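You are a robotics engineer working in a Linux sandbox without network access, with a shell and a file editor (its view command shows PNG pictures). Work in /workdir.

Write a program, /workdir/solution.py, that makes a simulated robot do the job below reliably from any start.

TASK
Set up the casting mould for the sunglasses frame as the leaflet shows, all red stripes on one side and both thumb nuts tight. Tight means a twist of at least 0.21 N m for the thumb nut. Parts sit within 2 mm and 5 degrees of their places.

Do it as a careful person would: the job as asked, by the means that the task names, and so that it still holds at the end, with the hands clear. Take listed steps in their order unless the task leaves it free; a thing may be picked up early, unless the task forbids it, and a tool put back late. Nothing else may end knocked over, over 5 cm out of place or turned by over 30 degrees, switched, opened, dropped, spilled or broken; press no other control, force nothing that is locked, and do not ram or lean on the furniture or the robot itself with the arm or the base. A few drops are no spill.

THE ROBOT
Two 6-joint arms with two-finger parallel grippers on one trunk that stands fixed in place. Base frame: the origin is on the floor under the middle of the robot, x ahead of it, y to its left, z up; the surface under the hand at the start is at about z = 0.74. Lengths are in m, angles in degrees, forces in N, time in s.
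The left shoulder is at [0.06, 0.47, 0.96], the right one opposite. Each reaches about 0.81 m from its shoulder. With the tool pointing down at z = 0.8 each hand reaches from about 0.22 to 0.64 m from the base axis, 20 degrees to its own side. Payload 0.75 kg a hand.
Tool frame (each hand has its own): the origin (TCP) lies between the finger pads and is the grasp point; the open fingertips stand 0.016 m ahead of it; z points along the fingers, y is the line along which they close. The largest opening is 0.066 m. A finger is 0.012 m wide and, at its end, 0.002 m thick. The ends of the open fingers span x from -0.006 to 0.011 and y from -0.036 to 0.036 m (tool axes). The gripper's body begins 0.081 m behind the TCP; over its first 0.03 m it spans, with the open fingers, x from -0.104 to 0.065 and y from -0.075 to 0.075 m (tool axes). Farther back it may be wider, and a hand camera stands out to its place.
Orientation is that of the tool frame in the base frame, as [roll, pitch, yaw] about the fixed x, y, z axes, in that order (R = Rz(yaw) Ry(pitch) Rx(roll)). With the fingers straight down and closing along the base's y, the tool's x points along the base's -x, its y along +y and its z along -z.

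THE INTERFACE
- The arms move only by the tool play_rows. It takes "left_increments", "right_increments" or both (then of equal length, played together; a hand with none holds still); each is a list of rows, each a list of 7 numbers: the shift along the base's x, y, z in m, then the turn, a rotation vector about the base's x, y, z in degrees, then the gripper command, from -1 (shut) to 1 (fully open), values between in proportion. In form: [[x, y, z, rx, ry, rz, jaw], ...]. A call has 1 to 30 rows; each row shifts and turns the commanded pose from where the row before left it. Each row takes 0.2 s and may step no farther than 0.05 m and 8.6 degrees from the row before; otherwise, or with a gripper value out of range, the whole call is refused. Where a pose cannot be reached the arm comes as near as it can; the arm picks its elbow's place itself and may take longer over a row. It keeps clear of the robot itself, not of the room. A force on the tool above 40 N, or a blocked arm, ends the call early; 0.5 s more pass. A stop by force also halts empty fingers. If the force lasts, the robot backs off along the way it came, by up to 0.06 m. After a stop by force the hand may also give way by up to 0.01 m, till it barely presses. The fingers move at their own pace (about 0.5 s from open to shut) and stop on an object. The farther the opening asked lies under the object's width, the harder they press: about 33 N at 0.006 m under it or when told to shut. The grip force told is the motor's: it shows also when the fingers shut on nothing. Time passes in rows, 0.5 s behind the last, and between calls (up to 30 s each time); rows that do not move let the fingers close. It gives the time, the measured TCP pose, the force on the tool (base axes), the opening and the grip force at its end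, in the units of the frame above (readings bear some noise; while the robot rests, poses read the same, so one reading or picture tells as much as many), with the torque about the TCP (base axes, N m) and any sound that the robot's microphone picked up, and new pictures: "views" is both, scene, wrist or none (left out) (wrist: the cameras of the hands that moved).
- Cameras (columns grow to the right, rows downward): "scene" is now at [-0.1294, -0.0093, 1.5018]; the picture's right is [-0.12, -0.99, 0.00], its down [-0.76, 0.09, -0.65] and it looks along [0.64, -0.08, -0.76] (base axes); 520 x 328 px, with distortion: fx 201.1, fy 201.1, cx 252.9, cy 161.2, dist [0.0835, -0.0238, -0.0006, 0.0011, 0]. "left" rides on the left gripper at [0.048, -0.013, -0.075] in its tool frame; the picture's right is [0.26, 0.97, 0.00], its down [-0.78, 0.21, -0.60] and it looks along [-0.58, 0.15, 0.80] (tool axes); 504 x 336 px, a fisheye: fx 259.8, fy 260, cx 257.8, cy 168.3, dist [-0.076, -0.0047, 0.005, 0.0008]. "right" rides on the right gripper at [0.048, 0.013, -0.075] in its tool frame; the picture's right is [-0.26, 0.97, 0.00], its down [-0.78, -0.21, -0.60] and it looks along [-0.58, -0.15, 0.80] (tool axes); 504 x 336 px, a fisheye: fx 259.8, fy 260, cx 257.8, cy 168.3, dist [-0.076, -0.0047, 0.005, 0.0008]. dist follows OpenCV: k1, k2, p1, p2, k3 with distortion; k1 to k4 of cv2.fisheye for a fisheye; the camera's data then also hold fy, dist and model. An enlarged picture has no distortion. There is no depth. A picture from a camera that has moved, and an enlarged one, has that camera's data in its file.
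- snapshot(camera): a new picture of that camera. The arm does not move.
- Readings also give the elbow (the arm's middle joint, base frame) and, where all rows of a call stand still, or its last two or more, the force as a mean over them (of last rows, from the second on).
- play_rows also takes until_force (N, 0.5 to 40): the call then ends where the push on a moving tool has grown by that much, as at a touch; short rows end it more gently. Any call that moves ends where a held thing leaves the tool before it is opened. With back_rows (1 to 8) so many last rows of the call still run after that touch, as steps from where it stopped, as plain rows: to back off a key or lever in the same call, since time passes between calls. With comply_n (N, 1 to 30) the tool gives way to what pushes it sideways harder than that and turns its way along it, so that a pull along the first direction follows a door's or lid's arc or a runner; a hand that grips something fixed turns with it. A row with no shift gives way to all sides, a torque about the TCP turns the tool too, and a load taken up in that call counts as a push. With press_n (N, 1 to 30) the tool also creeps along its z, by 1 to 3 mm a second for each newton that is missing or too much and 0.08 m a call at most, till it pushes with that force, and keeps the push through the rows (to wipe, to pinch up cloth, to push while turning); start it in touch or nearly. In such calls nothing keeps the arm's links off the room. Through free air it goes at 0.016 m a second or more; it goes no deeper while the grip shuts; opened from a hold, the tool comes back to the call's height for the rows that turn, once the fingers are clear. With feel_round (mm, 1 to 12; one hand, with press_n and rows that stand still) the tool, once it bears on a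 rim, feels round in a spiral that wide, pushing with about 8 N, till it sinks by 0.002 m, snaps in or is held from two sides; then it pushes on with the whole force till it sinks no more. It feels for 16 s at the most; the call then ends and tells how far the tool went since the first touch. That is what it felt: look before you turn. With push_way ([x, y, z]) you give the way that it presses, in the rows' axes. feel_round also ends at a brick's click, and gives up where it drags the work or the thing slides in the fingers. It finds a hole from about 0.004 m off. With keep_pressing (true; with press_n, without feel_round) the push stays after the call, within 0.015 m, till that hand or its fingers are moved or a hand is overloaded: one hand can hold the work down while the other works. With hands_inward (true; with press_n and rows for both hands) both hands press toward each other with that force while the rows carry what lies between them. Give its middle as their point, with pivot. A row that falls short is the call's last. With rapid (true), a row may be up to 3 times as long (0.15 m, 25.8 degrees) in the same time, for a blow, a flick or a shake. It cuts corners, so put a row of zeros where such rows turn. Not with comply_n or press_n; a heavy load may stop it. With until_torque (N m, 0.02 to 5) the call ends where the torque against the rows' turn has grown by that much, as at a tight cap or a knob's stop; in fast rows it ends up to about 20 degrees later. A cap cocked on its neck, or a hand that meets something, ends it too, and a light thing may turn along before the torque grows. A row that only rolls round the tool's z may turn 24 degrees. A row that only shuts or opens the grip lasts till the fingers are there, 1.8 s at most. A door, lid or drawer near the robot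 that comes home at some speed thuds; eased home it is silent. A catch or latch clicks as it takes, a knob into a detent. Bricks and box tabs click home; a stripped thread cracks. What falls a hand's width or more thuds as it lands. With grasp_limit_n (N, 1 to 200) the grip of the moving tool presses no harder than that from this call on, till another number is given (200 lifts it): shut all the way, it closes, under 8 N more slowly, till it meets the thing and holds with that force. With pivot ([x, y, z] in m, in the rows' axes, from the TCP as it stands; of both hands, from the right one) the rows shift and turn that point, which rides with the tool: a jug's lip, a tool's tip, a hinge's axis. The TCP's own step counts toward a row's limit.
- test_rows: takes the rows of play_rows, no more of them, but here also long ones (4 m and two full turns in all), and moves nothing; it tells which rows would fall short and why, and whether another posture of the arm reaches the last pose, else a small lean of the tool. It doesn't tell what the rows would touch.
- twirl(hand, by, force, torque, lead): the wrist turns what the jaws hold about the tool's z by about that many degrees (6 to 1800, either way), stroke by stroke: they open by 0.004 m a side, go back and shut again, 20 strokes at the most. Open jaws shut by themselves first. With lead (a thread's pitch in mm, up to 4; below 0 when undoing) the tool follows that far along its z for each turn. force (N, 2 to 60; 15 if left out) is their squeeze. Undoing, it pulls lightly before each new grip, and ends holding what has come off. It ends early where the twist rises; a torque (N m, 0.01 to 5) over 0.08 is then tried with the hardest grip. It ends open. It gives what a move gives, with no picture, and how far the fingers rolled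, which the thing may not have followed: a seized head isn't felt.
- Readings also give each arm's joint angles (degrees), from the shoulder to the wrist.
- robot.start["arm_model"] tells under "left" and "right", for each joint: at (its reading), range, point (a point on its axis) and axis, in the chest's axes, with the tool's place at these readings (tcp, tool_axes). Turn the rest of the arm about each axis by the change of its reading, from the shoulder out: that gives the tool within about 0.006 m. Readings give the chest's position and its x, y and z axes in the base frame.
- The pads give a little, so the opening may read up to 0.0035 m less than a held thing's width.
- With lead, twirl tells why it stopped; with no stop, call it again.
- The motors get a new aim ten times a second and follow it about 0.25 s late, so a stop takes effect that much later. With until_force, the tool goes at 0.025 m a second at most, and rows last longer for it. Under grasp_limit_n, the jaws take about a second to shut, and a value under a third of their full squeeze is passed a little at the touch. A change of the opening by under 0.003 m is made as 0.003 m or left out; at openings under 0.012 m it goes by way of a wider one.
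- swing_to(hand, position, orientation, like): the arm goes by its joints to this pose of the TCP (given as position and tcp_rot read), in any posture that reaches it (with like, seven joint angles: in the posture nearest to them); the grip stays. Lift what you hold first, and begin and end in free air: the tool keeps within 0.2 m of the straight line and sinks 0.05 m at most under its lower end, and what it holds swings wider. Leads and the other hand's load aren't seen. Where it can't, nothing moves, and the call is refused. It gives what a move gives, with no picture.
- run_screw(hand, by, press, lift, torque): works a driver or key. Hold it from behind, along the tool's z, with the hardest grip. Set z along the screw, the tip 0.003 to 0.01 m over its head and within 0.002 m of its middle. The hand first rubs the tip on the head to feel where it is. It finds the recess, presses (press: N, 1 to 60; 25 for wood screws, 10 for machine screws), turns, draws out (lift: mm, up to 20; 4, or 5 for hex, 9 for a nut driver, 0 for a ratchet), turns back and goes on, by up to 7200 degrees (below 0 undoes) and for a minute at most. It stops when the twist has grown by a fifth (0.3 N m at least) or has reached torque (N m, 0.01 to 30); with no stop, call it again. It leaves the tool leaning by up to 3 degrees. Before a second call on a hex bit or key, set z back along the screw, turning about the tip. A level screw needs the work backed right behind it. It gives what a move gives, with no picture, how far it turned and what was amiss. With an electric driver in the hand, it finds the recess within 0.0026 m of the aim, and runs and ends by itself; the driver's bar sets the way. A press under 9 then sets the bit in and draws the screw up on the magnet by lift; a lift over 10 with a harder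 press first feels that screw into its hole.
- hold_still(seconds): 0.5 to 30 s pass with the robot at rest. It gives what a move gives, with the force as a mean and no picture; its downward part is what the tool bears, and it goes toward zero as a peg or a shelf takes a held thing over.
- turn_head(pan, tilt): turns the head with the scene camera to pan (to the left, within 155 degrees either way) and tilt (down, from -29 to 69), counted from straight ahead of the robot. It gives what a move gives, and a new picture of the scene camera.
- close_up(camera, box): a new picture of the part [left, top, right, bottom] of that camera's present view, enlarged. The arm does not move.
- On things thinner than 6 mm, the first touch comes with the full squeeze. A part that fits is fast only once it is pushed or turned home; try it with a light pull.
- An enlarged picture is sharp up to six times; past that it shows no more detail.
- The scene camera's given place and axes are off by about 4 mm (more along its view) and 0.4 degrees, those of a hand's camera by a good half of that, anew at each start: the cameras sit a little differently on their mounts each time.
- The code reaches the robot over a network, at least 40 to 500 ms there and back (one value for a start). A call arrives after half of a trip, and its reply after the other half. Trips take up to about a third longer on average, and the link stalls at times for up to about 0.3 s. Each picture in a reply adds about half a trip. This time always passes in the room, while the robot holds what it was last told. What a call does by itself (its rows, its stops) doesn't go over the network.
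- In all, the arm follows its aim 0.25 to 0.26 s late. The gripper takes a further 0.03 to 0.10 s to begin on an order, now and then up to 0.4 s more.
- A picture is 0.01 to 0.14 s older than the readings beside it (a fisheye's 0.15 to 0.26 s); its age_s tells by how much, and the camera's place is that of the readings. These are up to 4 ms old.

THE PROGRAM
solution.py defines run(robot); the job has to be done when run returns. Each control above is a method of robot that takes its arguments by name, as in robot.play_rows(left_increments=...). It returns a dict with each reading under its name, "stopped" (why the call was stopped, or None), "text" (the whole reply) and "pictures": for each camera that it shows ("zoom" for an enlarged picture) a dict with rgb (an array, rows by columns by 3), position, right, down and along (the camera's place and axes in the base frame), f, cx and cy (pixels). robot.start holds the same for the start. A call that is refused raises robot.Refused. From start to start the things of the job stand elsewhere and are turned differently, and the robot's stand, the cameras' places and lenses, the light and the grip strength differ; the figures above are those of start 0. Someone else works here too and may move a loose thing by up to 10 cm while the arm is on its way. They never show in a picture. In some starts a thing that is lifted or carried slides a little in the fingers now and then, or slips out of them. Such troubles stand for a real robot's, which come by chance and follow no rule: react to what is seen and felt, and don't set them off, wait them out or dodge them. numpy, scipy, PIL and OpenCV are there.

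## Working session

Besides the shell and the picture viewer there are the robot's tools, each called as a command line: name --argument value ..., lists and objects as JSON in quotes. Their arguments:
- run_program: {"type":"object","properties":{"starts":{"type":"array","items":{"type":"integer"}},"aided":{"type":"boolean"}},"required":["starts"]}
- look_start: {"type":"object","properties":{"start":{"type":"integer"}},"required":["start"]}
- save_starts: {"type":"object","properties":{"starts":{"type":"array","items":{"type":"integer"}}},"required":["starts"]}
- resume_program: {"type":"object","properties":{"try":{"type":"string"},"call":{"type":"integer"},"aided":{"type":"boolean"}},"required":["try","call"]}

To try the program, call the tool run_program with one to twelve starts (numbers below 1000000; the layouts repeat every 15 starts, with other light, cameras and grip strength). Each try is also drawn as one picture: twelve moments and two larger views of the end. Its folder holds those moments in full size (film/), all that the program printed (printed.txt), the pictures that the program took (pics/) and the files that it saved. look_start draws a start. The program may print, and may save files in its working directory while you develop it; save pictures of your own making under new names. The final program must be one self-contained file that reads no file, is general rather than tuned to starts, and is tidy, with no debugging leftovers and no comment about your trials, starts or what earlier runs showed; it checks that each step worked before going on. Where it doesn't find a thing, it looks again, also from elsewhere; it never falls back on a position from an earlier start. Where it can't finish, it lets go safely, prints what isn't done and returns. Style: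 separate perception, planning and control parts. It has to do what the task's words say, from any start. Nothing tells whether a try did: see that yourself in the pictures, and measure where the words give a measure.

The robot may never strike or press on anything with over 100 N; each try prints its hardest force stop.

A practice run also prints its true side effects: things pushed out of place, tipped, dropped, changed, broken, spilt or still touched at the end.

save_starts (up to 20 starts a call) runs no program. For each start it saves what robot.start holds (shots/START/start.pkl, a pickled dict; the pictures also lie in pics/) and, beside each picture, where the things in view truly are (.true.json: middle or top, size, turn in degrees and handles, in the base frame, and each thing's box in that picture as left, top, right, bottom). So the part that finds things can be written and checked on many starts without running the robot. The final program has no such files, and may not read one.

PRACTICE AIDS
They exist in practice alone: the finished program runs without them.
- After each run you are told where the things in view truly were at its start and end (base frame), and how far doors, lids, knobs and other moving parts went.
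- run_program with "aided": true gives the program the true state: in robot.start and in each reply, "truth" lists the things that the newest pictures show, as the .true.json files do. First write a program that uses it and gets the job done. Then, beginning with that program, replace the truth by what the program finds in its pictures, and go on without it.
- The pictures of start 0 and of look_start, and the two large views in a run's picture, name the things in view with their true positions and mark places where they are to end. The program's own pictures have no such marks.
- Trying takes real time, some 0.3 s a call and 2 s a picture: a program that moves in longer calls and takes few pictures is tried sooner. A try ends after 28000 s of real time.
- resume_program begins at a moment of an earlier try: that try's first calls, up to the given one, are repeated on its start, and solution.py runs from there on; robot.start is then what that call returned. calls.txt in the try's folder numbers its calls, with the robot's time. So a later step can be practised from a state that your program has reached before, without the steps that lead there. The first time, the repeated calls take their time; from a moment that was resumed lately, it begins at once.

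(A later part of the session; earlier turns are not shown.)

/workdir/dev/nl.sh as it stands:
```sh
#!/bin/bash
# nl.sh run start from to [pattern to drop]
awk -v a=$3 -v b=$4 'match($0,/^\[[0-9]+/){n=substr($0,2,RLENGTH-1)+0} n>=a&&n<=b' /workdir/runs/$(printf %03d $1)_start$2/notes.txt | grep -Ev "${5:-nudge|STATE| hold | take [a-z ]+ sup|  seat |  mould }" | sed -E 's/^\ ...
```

```bash
cd /workdir/dev; ./nl.sh 30 9 815 1296 'STATE|nudge|fit (check_hold|sight_mould)' | cut -c1-140
```

```text
819 pinch [-0.17 0.29 0.69] [-0.15 -0.07 0.1]
823 carry 12 washer
823 replan washer right cost 0.66 w20 final True lean 158>22 q [53. 52. 59. 14. 51. 135.] end [402. 52. 793.]
834 near [-0.25 -0.46 1.19] [0.27 -0.05 -0.21]
835 sink [0.01 0.4 22.02] [0.48 -0.33 0.07]
836 bear 0.7 3 [0.69 -1.36 19.32] [-0.03 -0.34 -0.02]
837 STOPPED play_rows stopped in row 3 (right hand): the held thing left the tool; the commanded pose is now the measured one
837 TROUBLE the right arm was stopped: stopped in row 3 (right hand): the held thing left the tool; the commanded pose is now the measured o
837 carry 12 washer
984 plan washer right cost 0.74 w20 final True lean 20>20 q [62. 53. 57. -15. 53. -142.] end [401. 53. 793.]
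988 fit pinch mm [0.66 0.27 0.92] deg [-0.16 0.08 0.29] sup 0.65 n 476
995 pinch [0.9 -0.03 1.21] [-0.11 -0.29 0.]
997 STOPPED play_rows stopped in row 4 (right hand): the held thing left the tool; the commanded pose is now the measured one
997 TROUBLE the right arm was stopped: stopped in row 4 (right hand): the held thing left the tool; the commanded pose is now the measured o
997 carry 12 washer
1133 plan washer right cost 0.74 w20 final True lean 20>20 q [62. 53. 57. -15. 53. -142.] end [401. 53. 793.]
1137 fit pinch mm [-0.83 0.66 1.07] deg [0.01 -0.14 -0.42] sup 0.59 n 479
1143 pinch [-0.84 -0.51 -0.09] [-0.22 0.28 -0.05]
1147 carry 12 washer
1147 replan washer right cost 0.66 w20 final True lean 159>21 q [62. 52. 58. -16. 52. -141.] end [401. 53. 793.]
1154 near [0.15 0.13 4.54] [0.15 0.05 0.23]
1155 sink [0.02 0.12 20.14] [-0.02 -0.05 0.05]
1156 bear 0.7 3 [-0.01 -0.58 16.72] [-0.28 0.03 -0.02]
1157 sink [0.02 0.39 11.23] [-0.21 0.07 -0.1]
1158 sink [0.59 0.7 6.56] [-0.03 -0.06 0.01]
1159 sink [0.72 0.69 5.76] [0.05 -0.02 -0.15]
1160 bear 0.7 3 [0.27 -0.08 6.03] [-0.29 0.02 -0.05]
1161 bear 1.3 3 [0.48 0.59 5.95] [-0.15 -0.02 0.18]
1162 bear 0.7 7 [0.4 0.66 5.85] [-0.23 -0.07 0.15]
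1163 centre [0.4 0.34 5.75] [-0.24 -0.07 -0.05]
1169 fit measure mm [0.03 -0.94 6.02] deg [3.47 -1.2 -0.19] sup 0.61 n 461
1169 seat washer side 1.3 high 5.4..6.7 lean 3.7 sup 0.61 n 461 2
1169 TRUTH thick w [400 54 796] thick w [400 53 791] bolster [398 -44 775]
1172 fit measure mm [-0.19 -0.89 6.01] deg [-0.61 -0.21 0.01] sup 0.60 n 817
1172 seat washer side 0.9 high 5.9..6.1 lean 0.6 sup 0.60 n 817 4
1172 TRUTH thick w [400 54 796] thick w [400 53 791]
1175 fit measure mm [-0.13 -1.12 5.24] deg [0.97 0.07 -0.46] sup 0.55 n 1235
1175 seat washer side 1.3 high 5.1..5.4 lean 1.0 sup 0.55 n 1235 6
1175 TRUTH thick w [400 54 796] thick w [400 53 791] bolster [398 -44 775]
1178 fit measure mm [-0.13 -0.96 6.2] deg [-0.54 0.03 -0.44] sup 0.54 n 1634
1178 seat washer side 1.0 high 6.1..6.3 lean 0.5 sup 0.54 n 1634 8
1178 TRUTH thick w [400 54 796] thick w [400 53 791]
1178 TROUBLE the washer does not sit right
1178 step 12 washer
1194 plan washer left cost 0.60 w20 final True lean 1>0 q [-50. 47. 64. -0. 69. -50.] end [401. 53. 793.]
1198 fit pinch mm [0.49 -0.12 0.55] deg [-0.01 -0.48 -0.88] sup 0.68 n 436
1204 pinch [-0.35 -0.06 0.15] [-0.07 -0.03 0.12]
1208 carry 12 washer
1208 replan washer left cost 0.60 w20 final True lean 179>1 q [-51. 48. 64. -0. 70. 40.] end [401. 53. 793.]
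1216 near [-0.26 0.18 3.5] [0.02 0.06 -0.16]
1217 sink [-0.21 0.18 18.99] [0.32 0.16 0.14]
1218 sink [-0.65 -0.47 12.06] [0.32 0.46 0.14]
1219 sink [0.5 -0.82 6.76] [0.12 0.26 0.13]
1220 sink [0.65 -0.94 5.66] [0.22 0.26 0.03]
1221 bear 0.7 3 [0.33 -0.47 5.56] [0.42 0.35 -0.06]
1222 bear 1.3 3 [0.1 0. 5.46] [0.62 0.45 -0.06]
1223 bear 0.7 7 [0.03 0.2 4.46] [0.62 0.35 0.04]
1224 sink [0.58 -0.74 4.17] [0.41 0.16 0.03]
1225 bear 0.7 3 [0.34 -0.63 4.16] [0.42 0.26 0.03]
1226 bear 1.3 3 [0.55 -0.63 4.06] [0.42 0.25 -0.07]
1227 bear 0.7 7 [-0.08 0.2 3.56] [0.52 0.35 0.14]
1233 fit measure mm [-0.44 -0.49 5.62] deg [0.07 -0.28 -0.23] sup 0.68 n 444
1233 seat washer side 0.7 high 5.6..5.7 lean 0.3 sup 0.68 n 444 2
1233 TRUTH thick w [400 54 796] thick w [400 53 791]
1236 fit measure mm [-0.21 -0.53 4.99] deg [-0.41 -0.87 0.32] sup 0.55 n 877
1236 seat washer side 0.6 high 4.8..5.2 lean 1.0 sup 0.55 n 877 4
1236 TRUTH thick w [400 54 796] thick w [400 53 791]
1239 fit measure mm [-0.23 -0.46 5.05] deg [0.15 -0.81 -0.01] sup 0.59 n 1296
1239 seat washer side 0.6 high 4.9..5.2 lean 0.8 sup 0.59 n 1296 6
1239 TRUTH thick w [400 54 796] thick w [400 53 791] bolster [398 -44 775]
1242 fit measure mm [-0.27 -0.47 5.11] deg [0.19 -0.75 -0.58] sup 0.56 n 1679
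1242 seat washer side 0.7 high 5.0..5.2 lean 0.8 sup 0.56 n 1679 8
1242 TRUTH thick w [400 54 796] thick w [400 53 791]
1242 TROUBLE the washer does not sit right
1242 step 12 washer
1244 plan washer left cost 0.60 w20 final True lean 1>0 q [-50. 48. 64. -0. 68. -65.] end [400. 51. 788.]
1248 fit pinch mm [0.33 0.87 1.45] deg [0.12 -0.24 -0.46] sup 0.67 n 429
1253 pinch [0.06 -0.53 1.3] [-0.02 -0.04 0.3]
1257 carry 12 washer
1257 replan washer left cost 0.60 w20 final True lean 1>1 q [-51. 48. 63. -0. 70. 25.] end [400. 51. 788.]
1268 near [-0.09 0.1 2.37] [-0.02 0.1 -0.09]
1269 sink [0.48 -0.7 18.08] [0.04 -0.19 -0.1]
1270 sink [0.61 -0.51 10.97] [0.33 -0.12 -0.1]
1271 sink [0.08 -0.37 5.75] [0.29 0.08 -0.2]
1272 sink [0.36 -0.59 5.15] [0.21 -0.04 0.2]
1273 bear 0.7 3 [0.46 -0.56 5.06] [0.3 -0.02 0.2]
1274 bear 1.3 3 [0.56 -0.56 4.96] [0.3 -0.02 0.2]
1275 bear 0.7 7 [0.68 -0.52 4.76] [0.42 -0.09 0.2]
1276 centre [0.55 -0.44 4.86] [0.4 0. 0.2]
1277 centre [0.55 -0.34 4.76] [0.4 0. 0.2]
1278 centre [0.65 -0.34 4.76] [0.4 0. 0.2]
1279 centre [0.65 -0.34 4.76] [0.4 0. 0.2]
1285 fit measure mm [0.29 0.41 5.6] deg [0.09 -0.11 0.09] sup 0.66 n 434
1285 seat washer side 0.5 high 5.6..5.6 lean 0.1 sup 0.66 n 434 2
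1285 TRUTH thick w [401 53 796] thick w [401 54 791]
1288 fit measure mm [0.39 0.38 5.04] deg [-0.19 0.19 -0.48] sup 0.56 n 876
1288 seat washer side 0.7 high 5.0..5.1 lean 0.3 sup 0.56 n 876 4
1288 TRUTH thick w [401 53 796] thick w [401 54 791]
1291 fit measure mm [0.39 0.32 5.12] deg [-1.43 -0.18 -0.2] sup 0.52 n 1327
1291 seat washer side 0.6 high 4.9..5.4 lean 1.4 sup 0.52 n 1327 6
1291 TRUTH thick w [401 53 796] thick w [401 54 791]
1294 fit measure mm [0.47 0.36 5.16] deg [-0.4 -0.28 0.02] sup 0.53 n 1764
1294 seat washer side 0.6 high 5.1..5.2 lean 0.5 sup 0.53 n 1764 8
1294 TRUTH thick w [401 53 796] thick w [401 54 791] bolster [398 -44 775]
1294 step 13 washer
1294 TROUBLE no hand can bring the washer to its place
1294 step 13 washer
1296 TROUBLE no hand can bring the washer to its place
1296 step 13 washer
```

```bash
cd /workdir/dev; ./nl.sh 30 9 362 490 'STATE|nudge|fit (check_hold|sight_mould)|carry' | cut -c1-130; ./nl.sh 30 10 362 450 'STATE|nudge|fit (check_hold|sight_mould)|carry' | cut -c1-130
```

```text
362 replan hinge insert right cost 0.71 w10 final True lean 11>11 q [53. 56. 52. 5. 63. 141.] end [411. 22. 758.]
371 near [0.18 0.29 1.79] [-0.13 0.15 0.05]
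372 sink [-0.02 0.59 5.49] [-0.13 0.15 0.05]
373 bear 0.7 3 [0.32 -0.48 4.85] [-0.43 0.26 -0.12]
374 bear 1.3 3 [-0.16 -2.22 3.43] [-0.72 0.56 -0.17]
375 bear 0.7 7 [0.03 -2.12 1.74] [-0.72 0.56 -0.07]
376 sink [0.34 -1.27 1.35] [-0.71 0.65 0.15]
377 home [0.34 -0.45 0.45] [-0.62 0.56 -0.07]
383 fit measure mm [-0.12 -0.31 -0.56] deg [0.27 5.97 -0.39] sup 0.75 n 202
383 seat hinge insert side 2.2 high -1.0..-0.2 lean 6.0 sup 0.75 n 202 2
383 TRUTH hinge i [410 22 769]
387 fit measure mm [-0.2 0.1 0.05] deg [2.27 5.82 -1.01] sup 0.57 n 385
387 seat hinge insert side 2.3 high -0.6..0.5 lean 6.2 sup 0.57 n 385 4
387 TRUTH hinge i [410 22 769]
390 fit measure mm [0.29 -0.05 0.03] deg [2.13 4.68 -1.42] sup 0.53 n 564
390 seat hinge insert side 2.4 high -0.5..0.4 lean 5.1 sup 0.53 n 564 6
390 TRUTH hinge i [410 22 769]
393 fit measure mm [0.15 -0.35 0.03] deg [1.22 5.03 -0.98] sup 0.57 n 744
393 seat hinge insert side 2.3 high -0.4..0.4 lean 5.2 sup 0.57 n 744 8
393 TRUTH hinge i [410 22 769]
393 TROUBLE the hinge insert does not sit right
393 step 5 hinge insert
395 plan hinge insert left cost 0.92 w10 final True lean 1>5 q [-50. 52. 60. -4. 65. -138.] end [411. 22. 758.]
399 fit pinch mm [-0.7 -1.07 1.45] deg [1.7 -0.25 0.41] sup 0.72 n 215
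405 pinch [-0.64 0.52 0.64] [0.21 0.12 0.06]
413 fit measure mm [-0.34 -0.64 0.28] deg [-1.87 4.5 -0.67] sup 0.72 n 208
413 seat hinge insert side 1.4 high -0.2..0.7 lean 4.9 sup 0.72 n 208 2
413 TRUTH hinge i [411 23 769] bolster [399 -45 775]
416 fit measure mm [-0.1 -0.57 0.85] deg [-1.98 4.47 -0.58] sup 0.68 n 397
416 seat hinge insert side 1.7 high 0.4..1.3 lean 4.9 sup 0.68 n 397 4
416 TRUTH hinge i [411 23 769] bolster [399 -45 775]
419 fit measure mm [-0.24 -0.61 0.17] deg [-1.94 4.14 -0.68] sup 0.66 n 573
419 seat hinge insert side 1.4 high -0.3..0.6 lean 4.6 sup 0.66 n 573 6
419 TRUTH hinge i [411 23 769] bolster [399 -45 775]
422 fit measure mm [-0.17 -0.79 -0.29] deg [-2.96 3.59 -0.41] sup 0.63 n 767
422 seat hinge insert side 1.3 high -0.8..0.2 lean 4.7 sup 0.63 n 767 8
422 TRUTH hinge i [411 23 769] bolster [399 -45 775]
422 TROUBLE the hinge insert does not sit right
422 step 5 hinge insert
424 plan hinge insert left cost 0.84 w10 final True lean 3>5 q [-50. 52. 59. -4. 65. -138.] end [412. 21. 758.]
428 fit pinch mm [-0.87 0.68 1.65] deg [0.66 -1.58 -0.09] sup 0.70 n 213
438 pinch [0.2 0.57 -0.31] [0.45 0.3 -0.11]
441 centre [-0.09 -0.6 0.73] [4.34 3.48 -0.11]
442 centre [-0.02 -0.59 0.73] [4.34 3.58 -0.11]
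448 fit measure mm [-0.14 -0.37 0.6] deg [-3.15 3.31 -0.24] sup 0.74 n 208
448 seat hinge insert side 1.4 high 0.1..1.0 lean 4.6 sup 0.74 n 208 2
448 TRUTH hinge i [411 23 769] bolster [399 -45 775]
451 fit measure mm [-0.64 -0.55 -0.25] deg [-3.3 3.82 -0.17] sup 0.69 n 385
451 seat hinge insert side 1.1 high -0.8..0.2 lean 5.0 sup 0.69 n 385 4
451 TRUTH hinge i [411 23 769]
454 fit measure mm [-0.5 -0.47 -0.25] deg [-3.14 3.53 -0.23] sup 0.66 n 565
454 seat hinge insert side 1.1 high -0.8..0.2 lean 4.7 sup 0.66 n 565 6
454 TRUTH hinge i [411 23 769] bolster [399 -45 775]
458 fit measure mm [-0.56 -0.49 -0.26] deg [-3.07 3.64 -0.04] sup 0.65 n 769
458 seat hinge insert side 1.1 high -0.8..0.2 lean 4.8 sup 0.65 n 769 8
458 TRUTH hinge i [411 23 769] bolster [399 -45 775]
458 TROUBLE the hinge insert does not sit right
458 step 5 hinge insert
460 plan hinge insert left cost 0.80 w10 final True lean 3>5 q [-50. 52. 60. -4. 65. -138.] end [411. 21. 758.]
464 fit pinch mm [-0.89 0.34 1.39] deg [-0.54 -0.86 -0.07] sup 0.71 n 211
470 pinch [-0.93 -0.01 -0.28] [0.12 0.22 -0.05]
478 fit measure mm [-0.23 -0.47 0.99] deg [-2.37 3.73 -0.23] sup 0.71 n 211
478 seat hinge insert side 1.3 high 0.5..1.4 lean 4.4 sup 0.71 n 211 2
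478 TRUTH hinge i [411 23 769] bolster [399 -45 775]
481 fit measure mm [-1.62 -0.48 1.34] deg [-0.39 4.32 -0.28] sup 0.54 n 403
481 seat hinge insert side 1.7 high 1.0..1.6 lean 4.3 sup 0.54 n 403 4
481 TRUTH hinge i [411 23 769] bolster [399 -45 775]
484 fit measure mm [-0.33 -0.45 -0.3] deg [-1.68 2.91 -0.09] sup 0.54 n 563
484 seat hinge insert side 0.8 high -0.6..-0.0 lean 3.4 sup 0.54 n 563 6
484 TRUTH hinge i [411 23 769]
487 fit measure mm [-0.48 -0.59 -0.17] deg [-2.17 3.34 -0.02] sup 0.56 n 775
487 seat hinge insert side 0.8 high -0.6..0.2 lean 4.0 sup 0.56 n 775 8
487 TRUTH hinge i [411 23 769] bolster [399 -45 775]
487 step 6 hinge insert
487 plan hinge insert right cost 1.42 w10 final True lean 0>0 q [46. 41. 82. -1. 57. 136.] end [408. -114. 758.]
366 near [-0.38 0.53 1.55] [0.14 -0.54 0.02]
367 sink [1.02 1.65 4.84] [0.53 -0.57 0.13]
368 bear 0.7 3 [0.1 0.63 5.02] [0.36 -0.15 0.16]
369 bear 1.3 3 [-0.2 0.68 4.83] [0.26 -0.15 0.16]
370 bear 0.7 7 [-1.66 -0.53 0.14] [-0.13 -0.01 0.27]
371 home [0.08 0.9 -0.28] [0.18 0.06 -0.02]
372 centre [-0.58 0.41 -0.96] [-0.02 -0.02 -0.13]
373 centre [-0.6 0.48 -0.96] [-0.11 0.08 -0.13]
374 centre [-0.53 0.53 -0.98] [0.09 0.17 -0.11]
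375 centre [-0.6 0.49 -0.97] [-0.02 0.08 0.18]
381 fit measure mm [0.31 0.18 0.96] deg [-0.19 -4.24 0.23] sup 0.74 n 211
381 seat hinge insert side 1.4 high 0.7..1.2 lean 4.2 sup 0.74 n 211 2
381 TRUTH hinge i [414 -26 769]
384 fit measure mm [-0.04 0.21 0.2] deg [-0.35 -4.2 0.24] sup 0.72 n 414
384 seat hinge insert side 1.7 high -0.1..0.5 lean 4.2 sup 0.72 n 414 4
384 TRUTH hinge i [414 -26 769]
387 fit measure mm [-0. 0.22 0.31] deg [-0.36 -4.27 0.27] sup 0.72 n 621
387 seat hinge insert side 1.7 high -0.0..0.6 lean 4.3 sup 0.72 n 621 6
387 TRUTH hinge i [414 -26 769]
390 fit measure mm [-0.07 0.22 -0.28] deg [-0.4 -4.82 0.32] sup 0.71 n 814
390 seat hinge insert side 2.0 high -0.6..0.0 lean 4.8 sup 0.71 n 814 8
390 TRUTH hinge i [414 -26 769]
390 TROUBLE the hinge insert does not sit right
390 step 5 hinge insert
392 plan hinge insert right cost 0.82 w10 final True lean 0>5 q [50. 53. 58. 5. 66. -36.] end [414. -26. 758.]
395 fit pinch mm [-0.71 0.27 1.22] deg [0.03 -0.44 0.06] sup 0.74 n 211
401 pinch [-0.19 0.37 0.23] [-0.32 0.32 0.02]
409 fit measure mm [0.09 0.12 0.74] deg [-2.23 -2.68 0.03] sup 0.75 n 209
409 seat hinge insert side 1.4 high 0.4..1.1 lean 3.5 sup 0.75 n 209 2
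409 TRUTH hinge i [414 -26 769]
412 fit measure mm [0.01 0.11 0.28] deg [-2.35 -2.98 0.07] sup 0.74 n 392
412 seat hinge insert side 1.5 high -0.1..0.6 lean 3.8 sup 0.74 n 392 4
412 TRUTH hinge i [414 -26 769]
415 fit measure mm [-0.04 0.08 -0.07] deg [-2.45 -3.4 0.11] sup 0.72 n 572
415 seat hinge insert side 1.7 high -0.5..0.3 lean 4.2 sup 0.72 n 572 6
415 TRUTH hinge i [414 -26 769]
418 fit measure mm [-0.08 0.09 -0.05] deg [-2.4 -3.28 0.07] sup 0.72 n 754
418 seat hinge insert side 1.7 high -0.5..0.3 lean 4.1 sup 0.72 n 754 8
418 TRUTH hinge i [414 -26 769]
418 TROUBLE the hinge insert does not sit right
418 step 5 hinge insert
420 plan hinge insert right cost 0.92 w10 final True lean 3>5 q [50. 51. 61. 5. 65. 143.] end [414. -26. 758.]
424 fit pinch mm [1.23 -1.59 1.2] deg [-0.19 -0.36 0.05] sup 0.79 n 212
431 pinch [0.99 0.06 0.07] [0.39 -0.15 0.1]
434 centre [0.94 0.15 -0.54] [-3.44 2.95 0.06]
435 centre [0.94 0.15 -0.54] [-3.44 2.95 0.06]
436 centre [0.94 0.05 -0.64] [-3.44 2.95 0.06]
437 centre [0.94 0.05 -0.64] [-3.44 2.95 0.06]
443 fit measure mm [0.22 0.24 0.19] deg [-2.07 -0.81 0.08] sup 0.77 n 205
443 seat hinge insert side 1.0 high -0.0..0.4 lean 2.2 sup 0.77 n 205 2
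443 TRUTH hinge i [414 -27 769]
443 step 6 hinge insert
443 plan hinge insert right cost 0.77 w10 final True lean 0>0 q [41. 36. 92. 1. 53. 136.] end [409. -163. 758.]
446 fit pinch mm [0.64 0.34 0.73] deg [0.08 -0.31 -0.33] sup 0.76 n 297
```

```bash
cd /workdir/dev; python3 ins.py 'hinge|guide|nose|thumb' 30; python3 ins.py LEVELS 30 29
```

```text
10  353 hinge r w10 l 5 q2 58 near [0.2 0.6] sink [1.9 0.3 4.8] bears 3 home [ 0.7  0.5 -0.3] ert does not sit right
10  456 hinge r w10 l 1 q2 89 near [-0.   0.1] sink [0.3 0.4 4.3] bears 4 home [-0.2  0.1  1. ] 
10  505 nose  r w20 l 1 q2 78 near [-0. -0.] sink [0.6 0.7 7.5] bears 3 home  
10  547 guide r w6 l11 q2 61 near [-0.2 -0.2] sink [ 0.2 -1.1  9.1] bears 1 home [-0.8 -0.2 -0.1] 
10  581 guide r w6 l 0 q2 99 near [-0.2 -0.1] sink [-2.   0.3  6.5] bears 0 home [-0.9  0.6 -0.7] 
10  807 thumb r w28 l10 q2 57 near [1.3 0.2] sink [ 0.8  0.4 14.7] bears 0 home [ 0.8  0.4 14.7]  not go into its place
10  824 thumb r w28 l 9 q2 56 near [ 0.3 -0.8] sink [-0.5 -1.2  9.3] bears 0 home [-0.5 -1.2  9.3] 
10 1064 thumb r w28 l41 q2 64 near [-0.6 -0.5] sink [ 0.1 -0.7 11.7] bears 0 home [ 0.1 -0.7 11.7] 
13  378 hinge r w10 l16 q2 54 near [ 0.  -0.3] sink [-1.1 -0.5  4.3] bears 3 home [-0.5 -0.6  0.4] 
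13  421 hinge r w10 l 5 q2 72 near [ 0.1 -0.2] sink [ 0.7 -0.1  5.3] bears 3 home [-0.4  0.7  1.1] 
13  898 nose  r w20 l 0 q2 61 near [-0.3  0.1] sink [0.4 0.1 7.1] bears 1 home [0.9 0.2 0.1] 
13  934 guide r w6 l17 q2 48 near [-0.2  0.1] sink [ 1.3 -0.1  8.8] bears 2 home [-0.3 -0.3 -1.4] 
13  970 guide r w6 l15 q2 73 near [0.  0.3] sink [0.5 0.3 9.6] bears 3 home [-0.1  0.3 -0.4] 
13 1192 thumb r w28 l20 q2 51 near [ 2.  -0.1] sink [-3.6 -0.3  4.7] bears 0 home [-3.6 -0.3  4.7] 
13 1402 thumb r w28 l 1 q2 86 near [1.8 0.1] sink [ 1.4  0.3 12.1] bears 0 home [ 1.4  0.3 12.1] 
16  373 hinge r w10 l 4 q2 58 near [0.1 0.1] sink [-0.4  0.4  3.8] bears 1 home [-0.   0.4  1.6] 
16  439 hinge r w10 l 1 q2 92 near [-0.2 -0. ] sink [ 0.3 -0.1  4.1] bears 4 home [-0.3 -0.2  1. ] 
16  476 nose  r w20 l 1 q2 80 near [-0.1 -0.4] sink [-1.1  0.2  5.1] bears 0 home [0.4 0.3 0.1] 
16  510 guide r w6 l10 q2 59 near [-1.3  0.3] sink [-1.7 -0.5  8.9] bears 1 home [ 0.  -0.1  0.9] 
16  547 guide r w6 l 0 q2 99 near [-0.2 -1.1] sink [ 0.6 -0.9  9. ] bears 3 home   not go into its place
16  568 guide r w6 l 0 q2 100 near [-0.2 -0.2] sink [-0.3 -0.3  6.8] bears 0 home [-0.7 -0.  -0.9] 
16  820 thumb r w28 l 9 q2 57 near [-0.1  0.3] sink [-0.4  0.   7.2] bears 0 home [-0.4  0.   7.2] 
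16 1077 thumb r w28 l 0 q2 96 near [-0.4  0.5] sink [-0.3  0.7  7.2] bears 0 home [-0.3  0.7  7.2] 
18  357 hinge r w10 l30 q2 52 near [0.3 0.1] sink [ 0.3 -0.   3.9] bears 3 home [-0.1  0.3  0.3] 
18  394 hinge r w10 l 1 q2 63 near [-0.  0.] sink [ 0.4 -0.2  3.7] bears 1 home [ 0.2 -0.4  1.2] 
18  429 nose  r w20 l 5 q2 51 near [-0.9  0. ] sink [-0.7  0.1  8.2] bears 5 home [1.8 0.1 2. ] 
18  472 guide r w6 l30 q2 54 near [ 0.2 -0. ] sink [-0.  -0.5  8.2] bears 1 home [ 0.5 -0.6 -0.1] 
18  521 guide r w6 l15 q2 58 near [-0.1  0.2] sink [-1.1  0.6  6.1] bears 0 home [-0.5  0.2  0.2] 
18  730 thumb r w28 l30 q2 57 near [-0.   0.4] sink [-0.7 -0.3  8.7] bears 0 home [-0.7 -0.3  8.7] 
18  923 thumb r w28 l 1 q2 72 near [-0.3 -0. ] sink [-0.5 -0.1  8.3] bears 0 home [-0.5 -0.1  8.3] 
 2  344 hinge r w10 l15 q2 57 near [-0.2 -0.3] sink [ 1.2 -0.9  4.5] bears 4 home [ 0.3 -0.4  0.8] 
 2  383 hinge r w10 l 5 q2 85 near [0.3 0.1] sink [ 0.7 -0.4  3.4] bears 2 home [ 0.  -0.4  0.9] 
 2  415 nose  r w20 l 0 q2 63 near [ 1. -0.] sink [-1.8 -0.1  5.6] bears 0 home [-0.1 -0.5  0.2] 
 2  449 guide r w6 l20 q2 54 near [-0.2  0.3] sink [-0.5  0.   9.9] bears 1 home [ 0.9 -0.3 -0.1] 
 2  486 guide r w6 l10 q2 79 near [0.1 0.2] sink [ 2.1  0.3 11. ] bears 2 home [-0.1 -0.3  1.1] 
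 2  702 thumb r w28 l20 q2 57 near [0.2 0.3] sink [-1.  -0.2  8.6] bears 0 home [-1.  -0.2  8.6] 
 2  873 thumb r w28 l 0 q2 88 near [-0.3  0. ] sink [-0.2 -0.1 10.1] bears 0 home [-0.2 -0.1 10.1] 
27  372 hinge r w10 l 5 q2 49 near [ 0.  -0.2] sink [1.2 0.7 6.4] bears 3 home   not go into its place
27  391 hinge r w10 l 5 q2 48 near [-0.1 -0.3] sink [-0.5 -0.4  4.1] bears 1 home [-0.2 -0.3  1.2] 
 9  362 hinge r w10 l11 q2 52 near [0.3 0. ] sink [0.5 0.4 5.5] bears 3 home [-0.2 -0.5  0.5] ert does not sit right
 9  509 hinge r w10 l 0 q2 82 near [-0.2 -0.2] sink [ 0.6 -0.2  4.2] bears 3 home [ 0.2 -0.2  1.4] 
 9  569 nose  r w20 l 0 q2 67 near [-0.5 -0.3] sink [1.6 0.2 6.8] bears 0 home [ 0.7 -0.3  0.3] 
 9  607 guide r w6 l15 q2 55 near [-0.3  0.2] sink [ 1.5 -0.4  9.2] bears 1 home [ 0.1 -0.3 -0.3] 
 9  639 guide r w6 l 5 q2 84 near [-0.1 -0.1] sink [-0.3 -0.1  9.1] bears 1 home [-0.3  0.1  0.1] 
core 10 ok | /-0.8 -0.7 0.7 6.1 | /-0.6 2.2 5.1 | /-0.8 6.3 | /0.2 3.2 | /0.3 2.2 | /0.7 3.0 | /-0.8 0.9 2.4 | /2.2 3.9 | /-1.2 -1.2 2.1 7.1 | /-0.1 2.8 | /0.2 0.4 3.2 | /-0.1 1.7 4.9 | /-1.3 -1.3 4.6 | /0.5 1.8 4.2 | /1.2 5.4 | /2.0 3.8 | /-0.4 -0.4 3.2 | /-1.2 -1.2 -0.9 -0.9 -0.8 -0.4 -0.1 | /-1.1 2.9
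cavi 9 ok | /-1.1 3.4 | /1.2 3.5 | /2.0 6.5 | /2.0 7.1 | /1.3 5.7
blue 12 ok | /-0.1 2.6 | /-0.6 0.5 3.1
yell 9 ok | /2.1 6.3 | /1.2 3.4 | /2.0 5.8 | /1.5 3.3 | /1.4 4.8
hing 0 ok | /0.2 -0.0 0.2 4.9 | /0.7 1.9 2.3 | /0.7 1.9 2.9 | /-0.3 -0.3 0.3 3.6 | /1.2 3.5 | /0.9 1.7 2.2 | /1.1 1.8 3.4 | /1.3 3.3 | /0.5 1.5 2.9 | /1.6 1.9 3.6 | /-1.4 -3.2 -1.5 -0.1 | /0.9 3.0 | /-0.5 0.2 1.6 3.3 | /0.8 0.8 1.8 3.0 | /-0.6 1.0 3.2 | /0.2 1.0 3.1 | /0.7 1.3 2.1 3.7 | /-0.2 -0.2 0.0 0.7 1.6 2.3 | /1.4 2.7 | /0.8 1.0 1.3 3.0 | /0.1 1.0 2.1 2.9 | /1.7 2.1 4.1 | /-0.4 -0.3 -0.3 -0.1 -0.2 2.3 | /0.9 1.8 3.2 | /-1.2 -0.5 -0.5 -0.4 -0.4 -0.4 -0.2 | /-0.4 -0.2 0.6 2.5 | /1.5 1.9 3.9
nose 9 ok | /1.8 0.6 4.3
guid 4 ok | /0.9 3.8 | /1.2 1.2 7.3 | /0.4 0.4 0.5 7.6 | /1.1 2.8 | /1.0 1.0 1.3 1.5 | /1.8 4.1 | /0.1 3.4 | /-1.0 -0.7 3.0 | /0.8 4.3 | /0.9 3.8 | /1.2 1.2 1.4 1.6 1.6 1.6 1.7 | /1.8 1.7 1.8 2.0 2.0 2.1 2.8 | /0.6 0.5 0.6 0.8 0.8 1.0 1.0 | /1.7 3.7 | /2.1 3.7 | /0.3 0.4 3.7 | /-1.2 -1.2 -1.2 -1.2 2.2 5.9 | /0.4 0.5 0.8 0.9 1.0 0.9 1.0 | /0.8 0.8 0.9 0.9 0.9 1.0 1.1 | /0.7 0.7 0.8 1.1 6.3 | /0.2 0.0 0.1 0.2 0.2 0.3 0.3 | /0.3 0.3 0.3 0.3 0.2 0.3 0.3 | /0.7 0.6 0.6 0.8 0.8 0.8 0.9 | /-0.2 -0.3 -0.3 -0.2 -0.2 -0.2 -0.2 | /-0.4 1.9 5.5
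cove 7 ok | /0.1 5.0 | /1.2 9.1 | /-1.4 -0.6 0.5 2.0 1.6 3.5
clam 5 ok | /-0.2 2.1 4.8 | /2.1 7.6 | /0.4 3.6 | /1.7 4.2 | /-1.3 -1.3 -1.3 -1.2 -1.1 -0.7 -0.6 | /-0.6 -0.7 -0.6 -0.5 0.7 7.7 | /0.5 4.7
wash 7 ok | /0.6 1.4 4.8 | /0.7 1.8 3.2 | /1.1 5.1 | /1.3 3.7 | /0.6 6.0 | /1.1 4.0 | /1.6 5.9 | /0.3 4.6 | /-0.0 2.7 | /1.9 5.3 | /0.7 1.4 1.4 7.1 | /1.7 3.9 | /0.6 4.0 | /0.1 3.9 | /-0.9 -0.7 1.6 8.9
thum 19 ok | 
funn 3 ok | /0.8 1.0 6.0 | /0.4 3.5 | /1.0 4.4 | /-0.3 0.5 3.6 | /1.2 3.6 | /-0.1 0.2 4.7
rise 8 ok | /1.2 3.5 | /2.2 6.0 | /0.8 0.2 4.4 | /1.7 4.2 | /0.5 0.5 4.8 | /2.1 6.2 | /1.9 2.3 | /-0.2 -0.2 -0.1 3.4 | /0.2 0.0 0.0 0.1 0.0 0.3 0.5 | /0.2 0.3 0.1 0.4 0.3 0.3 0.4 | /0.9 7.1 | /-0.7 -0.6 -0.6 -0.7 -0.6 1.5 6.4
```

```bash
cd /workdir/dev; ./nl.sh 30 13 445 900 'STATE|nudge|fit |carry|step|pinch|TRUTH|seat' | cut -c1-150 | head -40; grep -h "found" ../runs/030_start13/notes.txt | cut -c1-900
```

```text
452 plan nose core right cost 3.90 w18 final False lean 40>50 q [-9. 47. 93. -1. 91. -3.] end [345. -510. 740.]
465 replan nose core right cost 4.43 w18 final False lean 51>39 q [73. 56. 68. -45. 68. 111.] end [355. -16. 750.]
478 plan nose core right cost 2.78 w18 final False lean 40>50 q [-9. 47. 93. -1. 91. -3.] end [345. -510. 740.]
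493 replan nose core right cost 4.47 w18 final False lean 50>40 q [73. 55. 69. -46. 68. 113.] end [355. -16. 750.]
506 plan nose core right cost 2.78 w18 final False lean 40>50 q [-9. 47. 93. -1. 91. -3.] end [345. -510. 740.]
521 replan nose core right cost 4.69 w18 final False lean 50>40 q [73. 56. 68. -46. 68. 109.] end [355. -16. 750.]
534 plan nose core right cost 2.78 w18 final False lean 40>50 q [-9. 47. 93. -1. 91. -3.] end [345. -510. 740.]
549 replan nose core right cost 4.47 w18 final False lean 50>40 q [73. 55. 69. -46. 67. 113.] end [355. -16. 750.]
562 plan nose core right cost 2.78 w18 final False lean 40>50 q [-9. 47. 93. -1. 91. -3.] end [345. -510. 740.]
578 replan nose core right cost 4.70 w18 final False lean 50>40 q [73. 55. 70. -47. 66. 114.] end [355. -16. 750.]
591 plan nose core right cost 2.78 w18 final False lean 40>50 q [-9. 47. 93. -1. 91. -3.] end [345. -510. 740.]
607 replan nose core right cost 4.44 w18 final False lean 50>40 q [73. 55. 70. -46. 66. 113.] end [355. -16. 750.]
620 plan nose core right cost 2.78 w18 final False lean 40>50 q [-9. 47. 93. -1. 91. -3.] end [345. -510. 740.]
633 replan nose core right cost 4.46 w18 final False lean 50>40 q [73. 55. 70. -47. 67. 112.] end [355. -16. 750.]
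646 plan nose core right cost 2.78 w18 final False lean 40>50 q [-9. 47. 93. -1. 91. -3.] end [345. -510. 740.]
673 replan nose core right cost 4.45 w18 final False lean 50>40 q [73. 56. 67. -45. 69. 112.] end [355. -16. 750.]
686 plan nose core right cost 2.78 w18 final False lean 40>50 q [-9. 47. 93. -1. 91. -3.] end [345. -510. 740.]
701 replan nose core right cost 4.71 w18 final False lean 50>40 q [73. 55. 70. -46. 67. 114.] end [355. -16. 750.]
714 plan nose core right cost 2.78 w18 final False lean 40>50 q [-9. 47. 93. -1. 91. -3.] end [345. -510. 740.]
730 replan nose core right cost 4.72 w18 final False lean 50>40 q [73. 55. 69. -46. 67. 113.] end [355. -16. 750.]
743 plan nose core right cost 2.78 w18 final False lean 40>50 q [-9. 47. 93. -1. 91. -3.] end [345. -510. 740.]
756 replan nose core right cost 4.81 w18 final False lean 50>40 q [73. 55. 69. -46. 67. 107.] end [355. -16. 750.]
769 plan nose core right cost 2.78 w18 final False lean 40>50 q [-9. 47. 93. -1. 91. -3.] end [345. -510. 740.]
785 replan nose core right cost 5.03 w18 final False lean 50>40 q [73. 55. 69. -46. 67. 114.] end [355. -16. 750.]
798 plan nose core right cost 2.78 w18 final False lean 40>50 q [-9. 47. 93. -1. 91. -3.] end [345. -510. 740.]
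814 replan nose core right cost 4.46 w18 final False lean 50>40 q [73. 55. 70. -46. 67. 114.] end [355. -16. 750.]
827 plan nose core right cost 2.78 w18 final False lean 40>50 q [-9. 47. 93. -1. 91. -3.] end [345. -510. 740.]
843 replan nose core right cost 4.45 w18 final False lean 51>40 q [23. 55. 70. 46. 60. -113.] end [506. -119. 750.]
856 plan nose core right cost 2.79 w18 final False lean 40>50 q [-9. 47. 93. -1. 91. -3.] end [345. -510. 740.]
870 replan nose core right cost 1.80 w18 final False lean 50>50 q [-9. 47. 93. -1. 91. -3.] end [345. -510. 740.]
881 plan nose core right cost 0.60 w20 final True lean 0>0 q [53. 51. 61. -2. 69. -40.] end [392. -38. 758.]
898 replan nose core right cost 0.60 w20 final True lean 0>0 q [53. 51. 61. -2. 69. -41.] end [392. -38. 758.]
[83|135|437|78]   found  cavit[428 250 765]1.0 cover[526 246 766]1.0 clamp[607 242 763]1.0 blue [ 362 -364  762]1.0 yello[ 388 -208  762]1.0 funne[ 567 -321  768]1.0 nose [ 457 -169  750]-0.0 thumb[ 359 -301  760]1.0 thumb[ 554 -440  760]1.0 hinge[ 552 -186  751]1.0 hinge[ 444 -219  756]-1.0 washe[ 501 -229  762]-1.0 washe[ 501 -285  762]1.0 riser[ 633 -436  763]1.0 riser[ 531 -472  746]-0.0 core [ 445 -424  759]1.0 core [ 630 -227  754]1.0 guide[ 627 -259  751]-1.0 guide[ 445 -342  755]-1.0
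```

```bash
cd /workdir/dev; for s in 13 2 9 16 18 10; do grep -E "seat nose" ../runs/030_start$s/notes.txt | head -2 | sed -E 's/ +/ /g' | sed "s/^/$s /"; done; grep -E "turned" ../runs/030_start{10,13,16,18,2}/notes.txt | grep -A1 slow | sed -E 's/.*start//; s/notes.txt//; s/ +/ /g' | grep -v '^--' | cut -c1-120
```

```text
13 [920|1876|2046|155] seat nose core side 0.5 high -0.0..0.0 lean 0.2 sup 0.73 n 269 2
13 [997|2041|2219|162] seat nose core side 0.3 high -0.1..0.1 lean 0.7 sup 0.79 n 267 2
2 [437|924|1195|121] seat nose core side 0.8 high 0.5..0.9 lean 1.1 sup 0.72 n 360 2
2 [512|1081|1371|129] seat nose core side 1.1 high 0.9..1.0 lean 0.3 sup 0.76 n 204 2
9 [594|1415|1632|137] seat nose core side 0.3 high -0.1..0.3 lean 1.1 sup 0.75 n 266 2
9 [668|1590|1791|145] seat nose core side 0.7 high 1.8..1.8 lean 0.2 sup 0.77 n 275 2
16 [497|1092|1241|133] seat nose core side 0.3 high -0.1..0.0 lean 0.4 sup 0.77 n 266 2
16 [592|1289|1448|142] seat nose core side 0.4 high -0.1..0.1 lean 0.6 sup 0.75 n 268 2
18 [457|1036|1283|107] seat nose core side 0.6 high 0.1..0.5 lean 1.0 sup 0.75 n 358 2
18 [546|1236|1498|119] seat nose core side 0.6 high 1.2..1.4 lean 0.7 sup 0.74 n 270 2
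10 [532|1064|1402|132] seat nose core side 0.2 high -0.1..0.0 lean 0.5 sup 0.74 n 354 2
10 [605|1204|1555|140] seat nose core side 0.2 high 0.2..0.4 lean 0.7 sup 0.79 n 210 2
10/:[1011|2169|3067|185] turned thumb nut slow 1 -0.21 0.0266
10/:[1012|2171|3079|185] turned thumb nut True 0.2 0.0266 -105.05727610859232
10/:[1030|2220|3159|187] turned thumb nut slow 2 -0.11 0.0266
10/:[1031|2223|3174|187] turned thumb nut True 0.19 0.0263 -98.23684825099838
10/:[1046|2258|3250|189] turned thumb nut slow 3 -0.08 0.0266
10/:[1047|2261|3266|189] turned thumb nut True 0.19 0.0263 -98.46870999944088
10/:[1221|2719|4166|206] turned thumb nut slow 1 -0.11 0.0266
10/:[1222|2722|4181|206] turned thumb nut True 0.15 0.0266 -126.45777094646061
10/:[1235|2753|4252|208] turned thumb nut slow 2 -0.13 0.0266
10/:[1236|2756|4266|208] turned thumb nut True 0.13 0.0265 -103.25543122138419
10/:[1252|2789|4336|210] turned thumb nut slow 3 -0.21 0.0266
10/:[1253|2792|4355|210] turned thumb nut False 0.09 0.0266 -111.12162827776686
13/:[1353|2906|3614|202] turned thumb nut slow 1 -0.11 0.0265
13/:[1354|2909|3629|202] turned thumb nut True 0.17 0.0267 -111.27126158536525
13/:[1369|2941|3672|203] turned thumb nut slow 2 -0.07 0.0269
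13/:[1370|2944|3685|203] turned thumb nut True 0.2 0.0269 -135.79789474789243
13/:[1384|2973|3727|204] turned thumb nut slow 3 -0.2 0.0271
13/:[1385|2976|3740|204] turned thumb nut True 0.19 0.0267 -127.2269542349744
13/:[1566|3493|4766|233] turned thumb nut slow 1 -0.14 0.0267
13/:[1567|3496|4782|233] turned thumb nut True 0.18 0.0271 -125.10349631892642
13/:[1580|3525|4836|235] turned thumb nut slow 2 -0.22 0.0267
13/:[1581|3527|4853|235] turned thumb nut False 0.1 0.0269 -120.03179697386635
13/:[1611|3590|4959|240] turned thumb nut slow 3 -0.16 0.0267
13/:[1612|3593|4975|240] turned thumb nut False 0.09 0.0265 -122.52689599925722
16/:[1012|2250|2759|192] turned thumb nut slow 1 -0.05 0.0266
16/:[1013|2253|2771|192] turned thumb nut True 0.24 0.0266 -126.67603597765788
16/:[1028|2289|2830|193] turned thumb nut slow 1 0.17 0.0268
16/:[1029|2292|2842|193] turned thumb nut True 0.28 0.0266 -91.47073782849502
16/:[1043|2325|2897|195] turned thumb nut slow 1 0.08 0.0268
16/:[1044|2328|2909|195] turned thumb nut True 0.18 0.0266 -91.09311233001407
16/:[1059|2364|2970|196] turned thumb nut slow 1 0.22 0.027
16/:[1060|2367|2982|196] turned thumb nut True 0.31 0.0266 -92.03340902328287
16/:[1230|2840|3920|219] turned thumb nut slow 0 0.17 0.0263
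16/:[1231|2843|3936|220] turned thumb nut True 0.17 0.0243 -88.5011189572186
16/:[1245|2873|3985|222] turned thumb nut slow 1 -0.14 0.0266
16/:[1246|2876|4000|222] turned thumb nut True 0.17 0.0266 -126.58991974894852
16/:[1261|2913|4073|224] turned thumb nut slow 1 0.21 0.0268
16/:[1262|2915|4087|224] turned thumb nut True 0.24 0.0266 -87.08666687886563
16/:[1275|2948|4164|226] turned thumb nut slow 1 0.15 0.0263
16/:[1276|2951|4180|226] turned thumb nut True 0.16 0.0245 -86.72828283745405
16/:[1290|2986|4254|228] turned thumb nut slow 1 0.2 0.0268
16/:[1291|2989|4268|228] turned thumb nut True 0.17 0.0266 -86.1432863099719
16/:[1304|3022|4343|229] turned thumb nut slow 2 -0.11 0.0268
16/:[1305|3025|4360|229] turned thumb nut False 0.09 0.0266 -97.71020864764328
16/:[1333|3086|4467|233] turned thumb nut slow 3 -0.1 0.0266
16/:[1334|3089|4483|233] turned thumb nut False 0.05 0.0266 -100.51779448455324
18/:[888|2127|2755|156] turned thumb nut slow 1 -0.15 0.0266
18/:[889|2130|2769|156] turned thumb nut True 0.15 0.0266 -107.09020689873545
18/:[905|2166|2816|157] turned thumb nut slow 2 -0.36 0.0266
18/:[906|2169|2828|158] turned thumb nut True 0.37 0.027 -136.2066998991541
18/:[1116|2763|3853|179] turned thumb nut slow 1 -0.12 0.0266
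18/:[1117|2766|3869|179] turned thumb nut True 0.14 0.0266 -118.41249237001966
18/:[1130|2797|3924|181] turned thumb nut slow 2 -0.32 0.0266
18/:[1131|2800|3943|181] turned thumb nut True 0.25 0.027 -123.80544222266649
18/:[1144|2832|4004|182] turned thumb nut slow 3 -0.21 0.0266
18/:[1145|2835|4019|182] turned thumb nut True 0.2 0.027 -120.92442828999447
2/:[855|1918|2612|171] turned thumb nut slow 1 -0.07 0.0266
2/:[856|1921|2627|171] turned thumb nut True 0.34 0.0266 -131.64984816247775
2/:[1023|2385|3444|192] turned thumb nut slow 1 -0.33 0.0266
2/:[1024|2388|3463|192] turned thumb nut True 0.21 0.0263 -138.2859339444369
2/:[1040|2420|3512|195] turned thumb nut slow 2 -0.09 0.0266
2/:[1041|2422|3528|195] turned thumb nut True 0.22 0.0266 -134.91836231091511
2/:[1058|2456|3579|198] turned thumb nut slow 3 -0.29 0.0266
2/:[1059|2459|3595|198] turned thumb nut True 0.15 0.0266 -134.77312221957462
```

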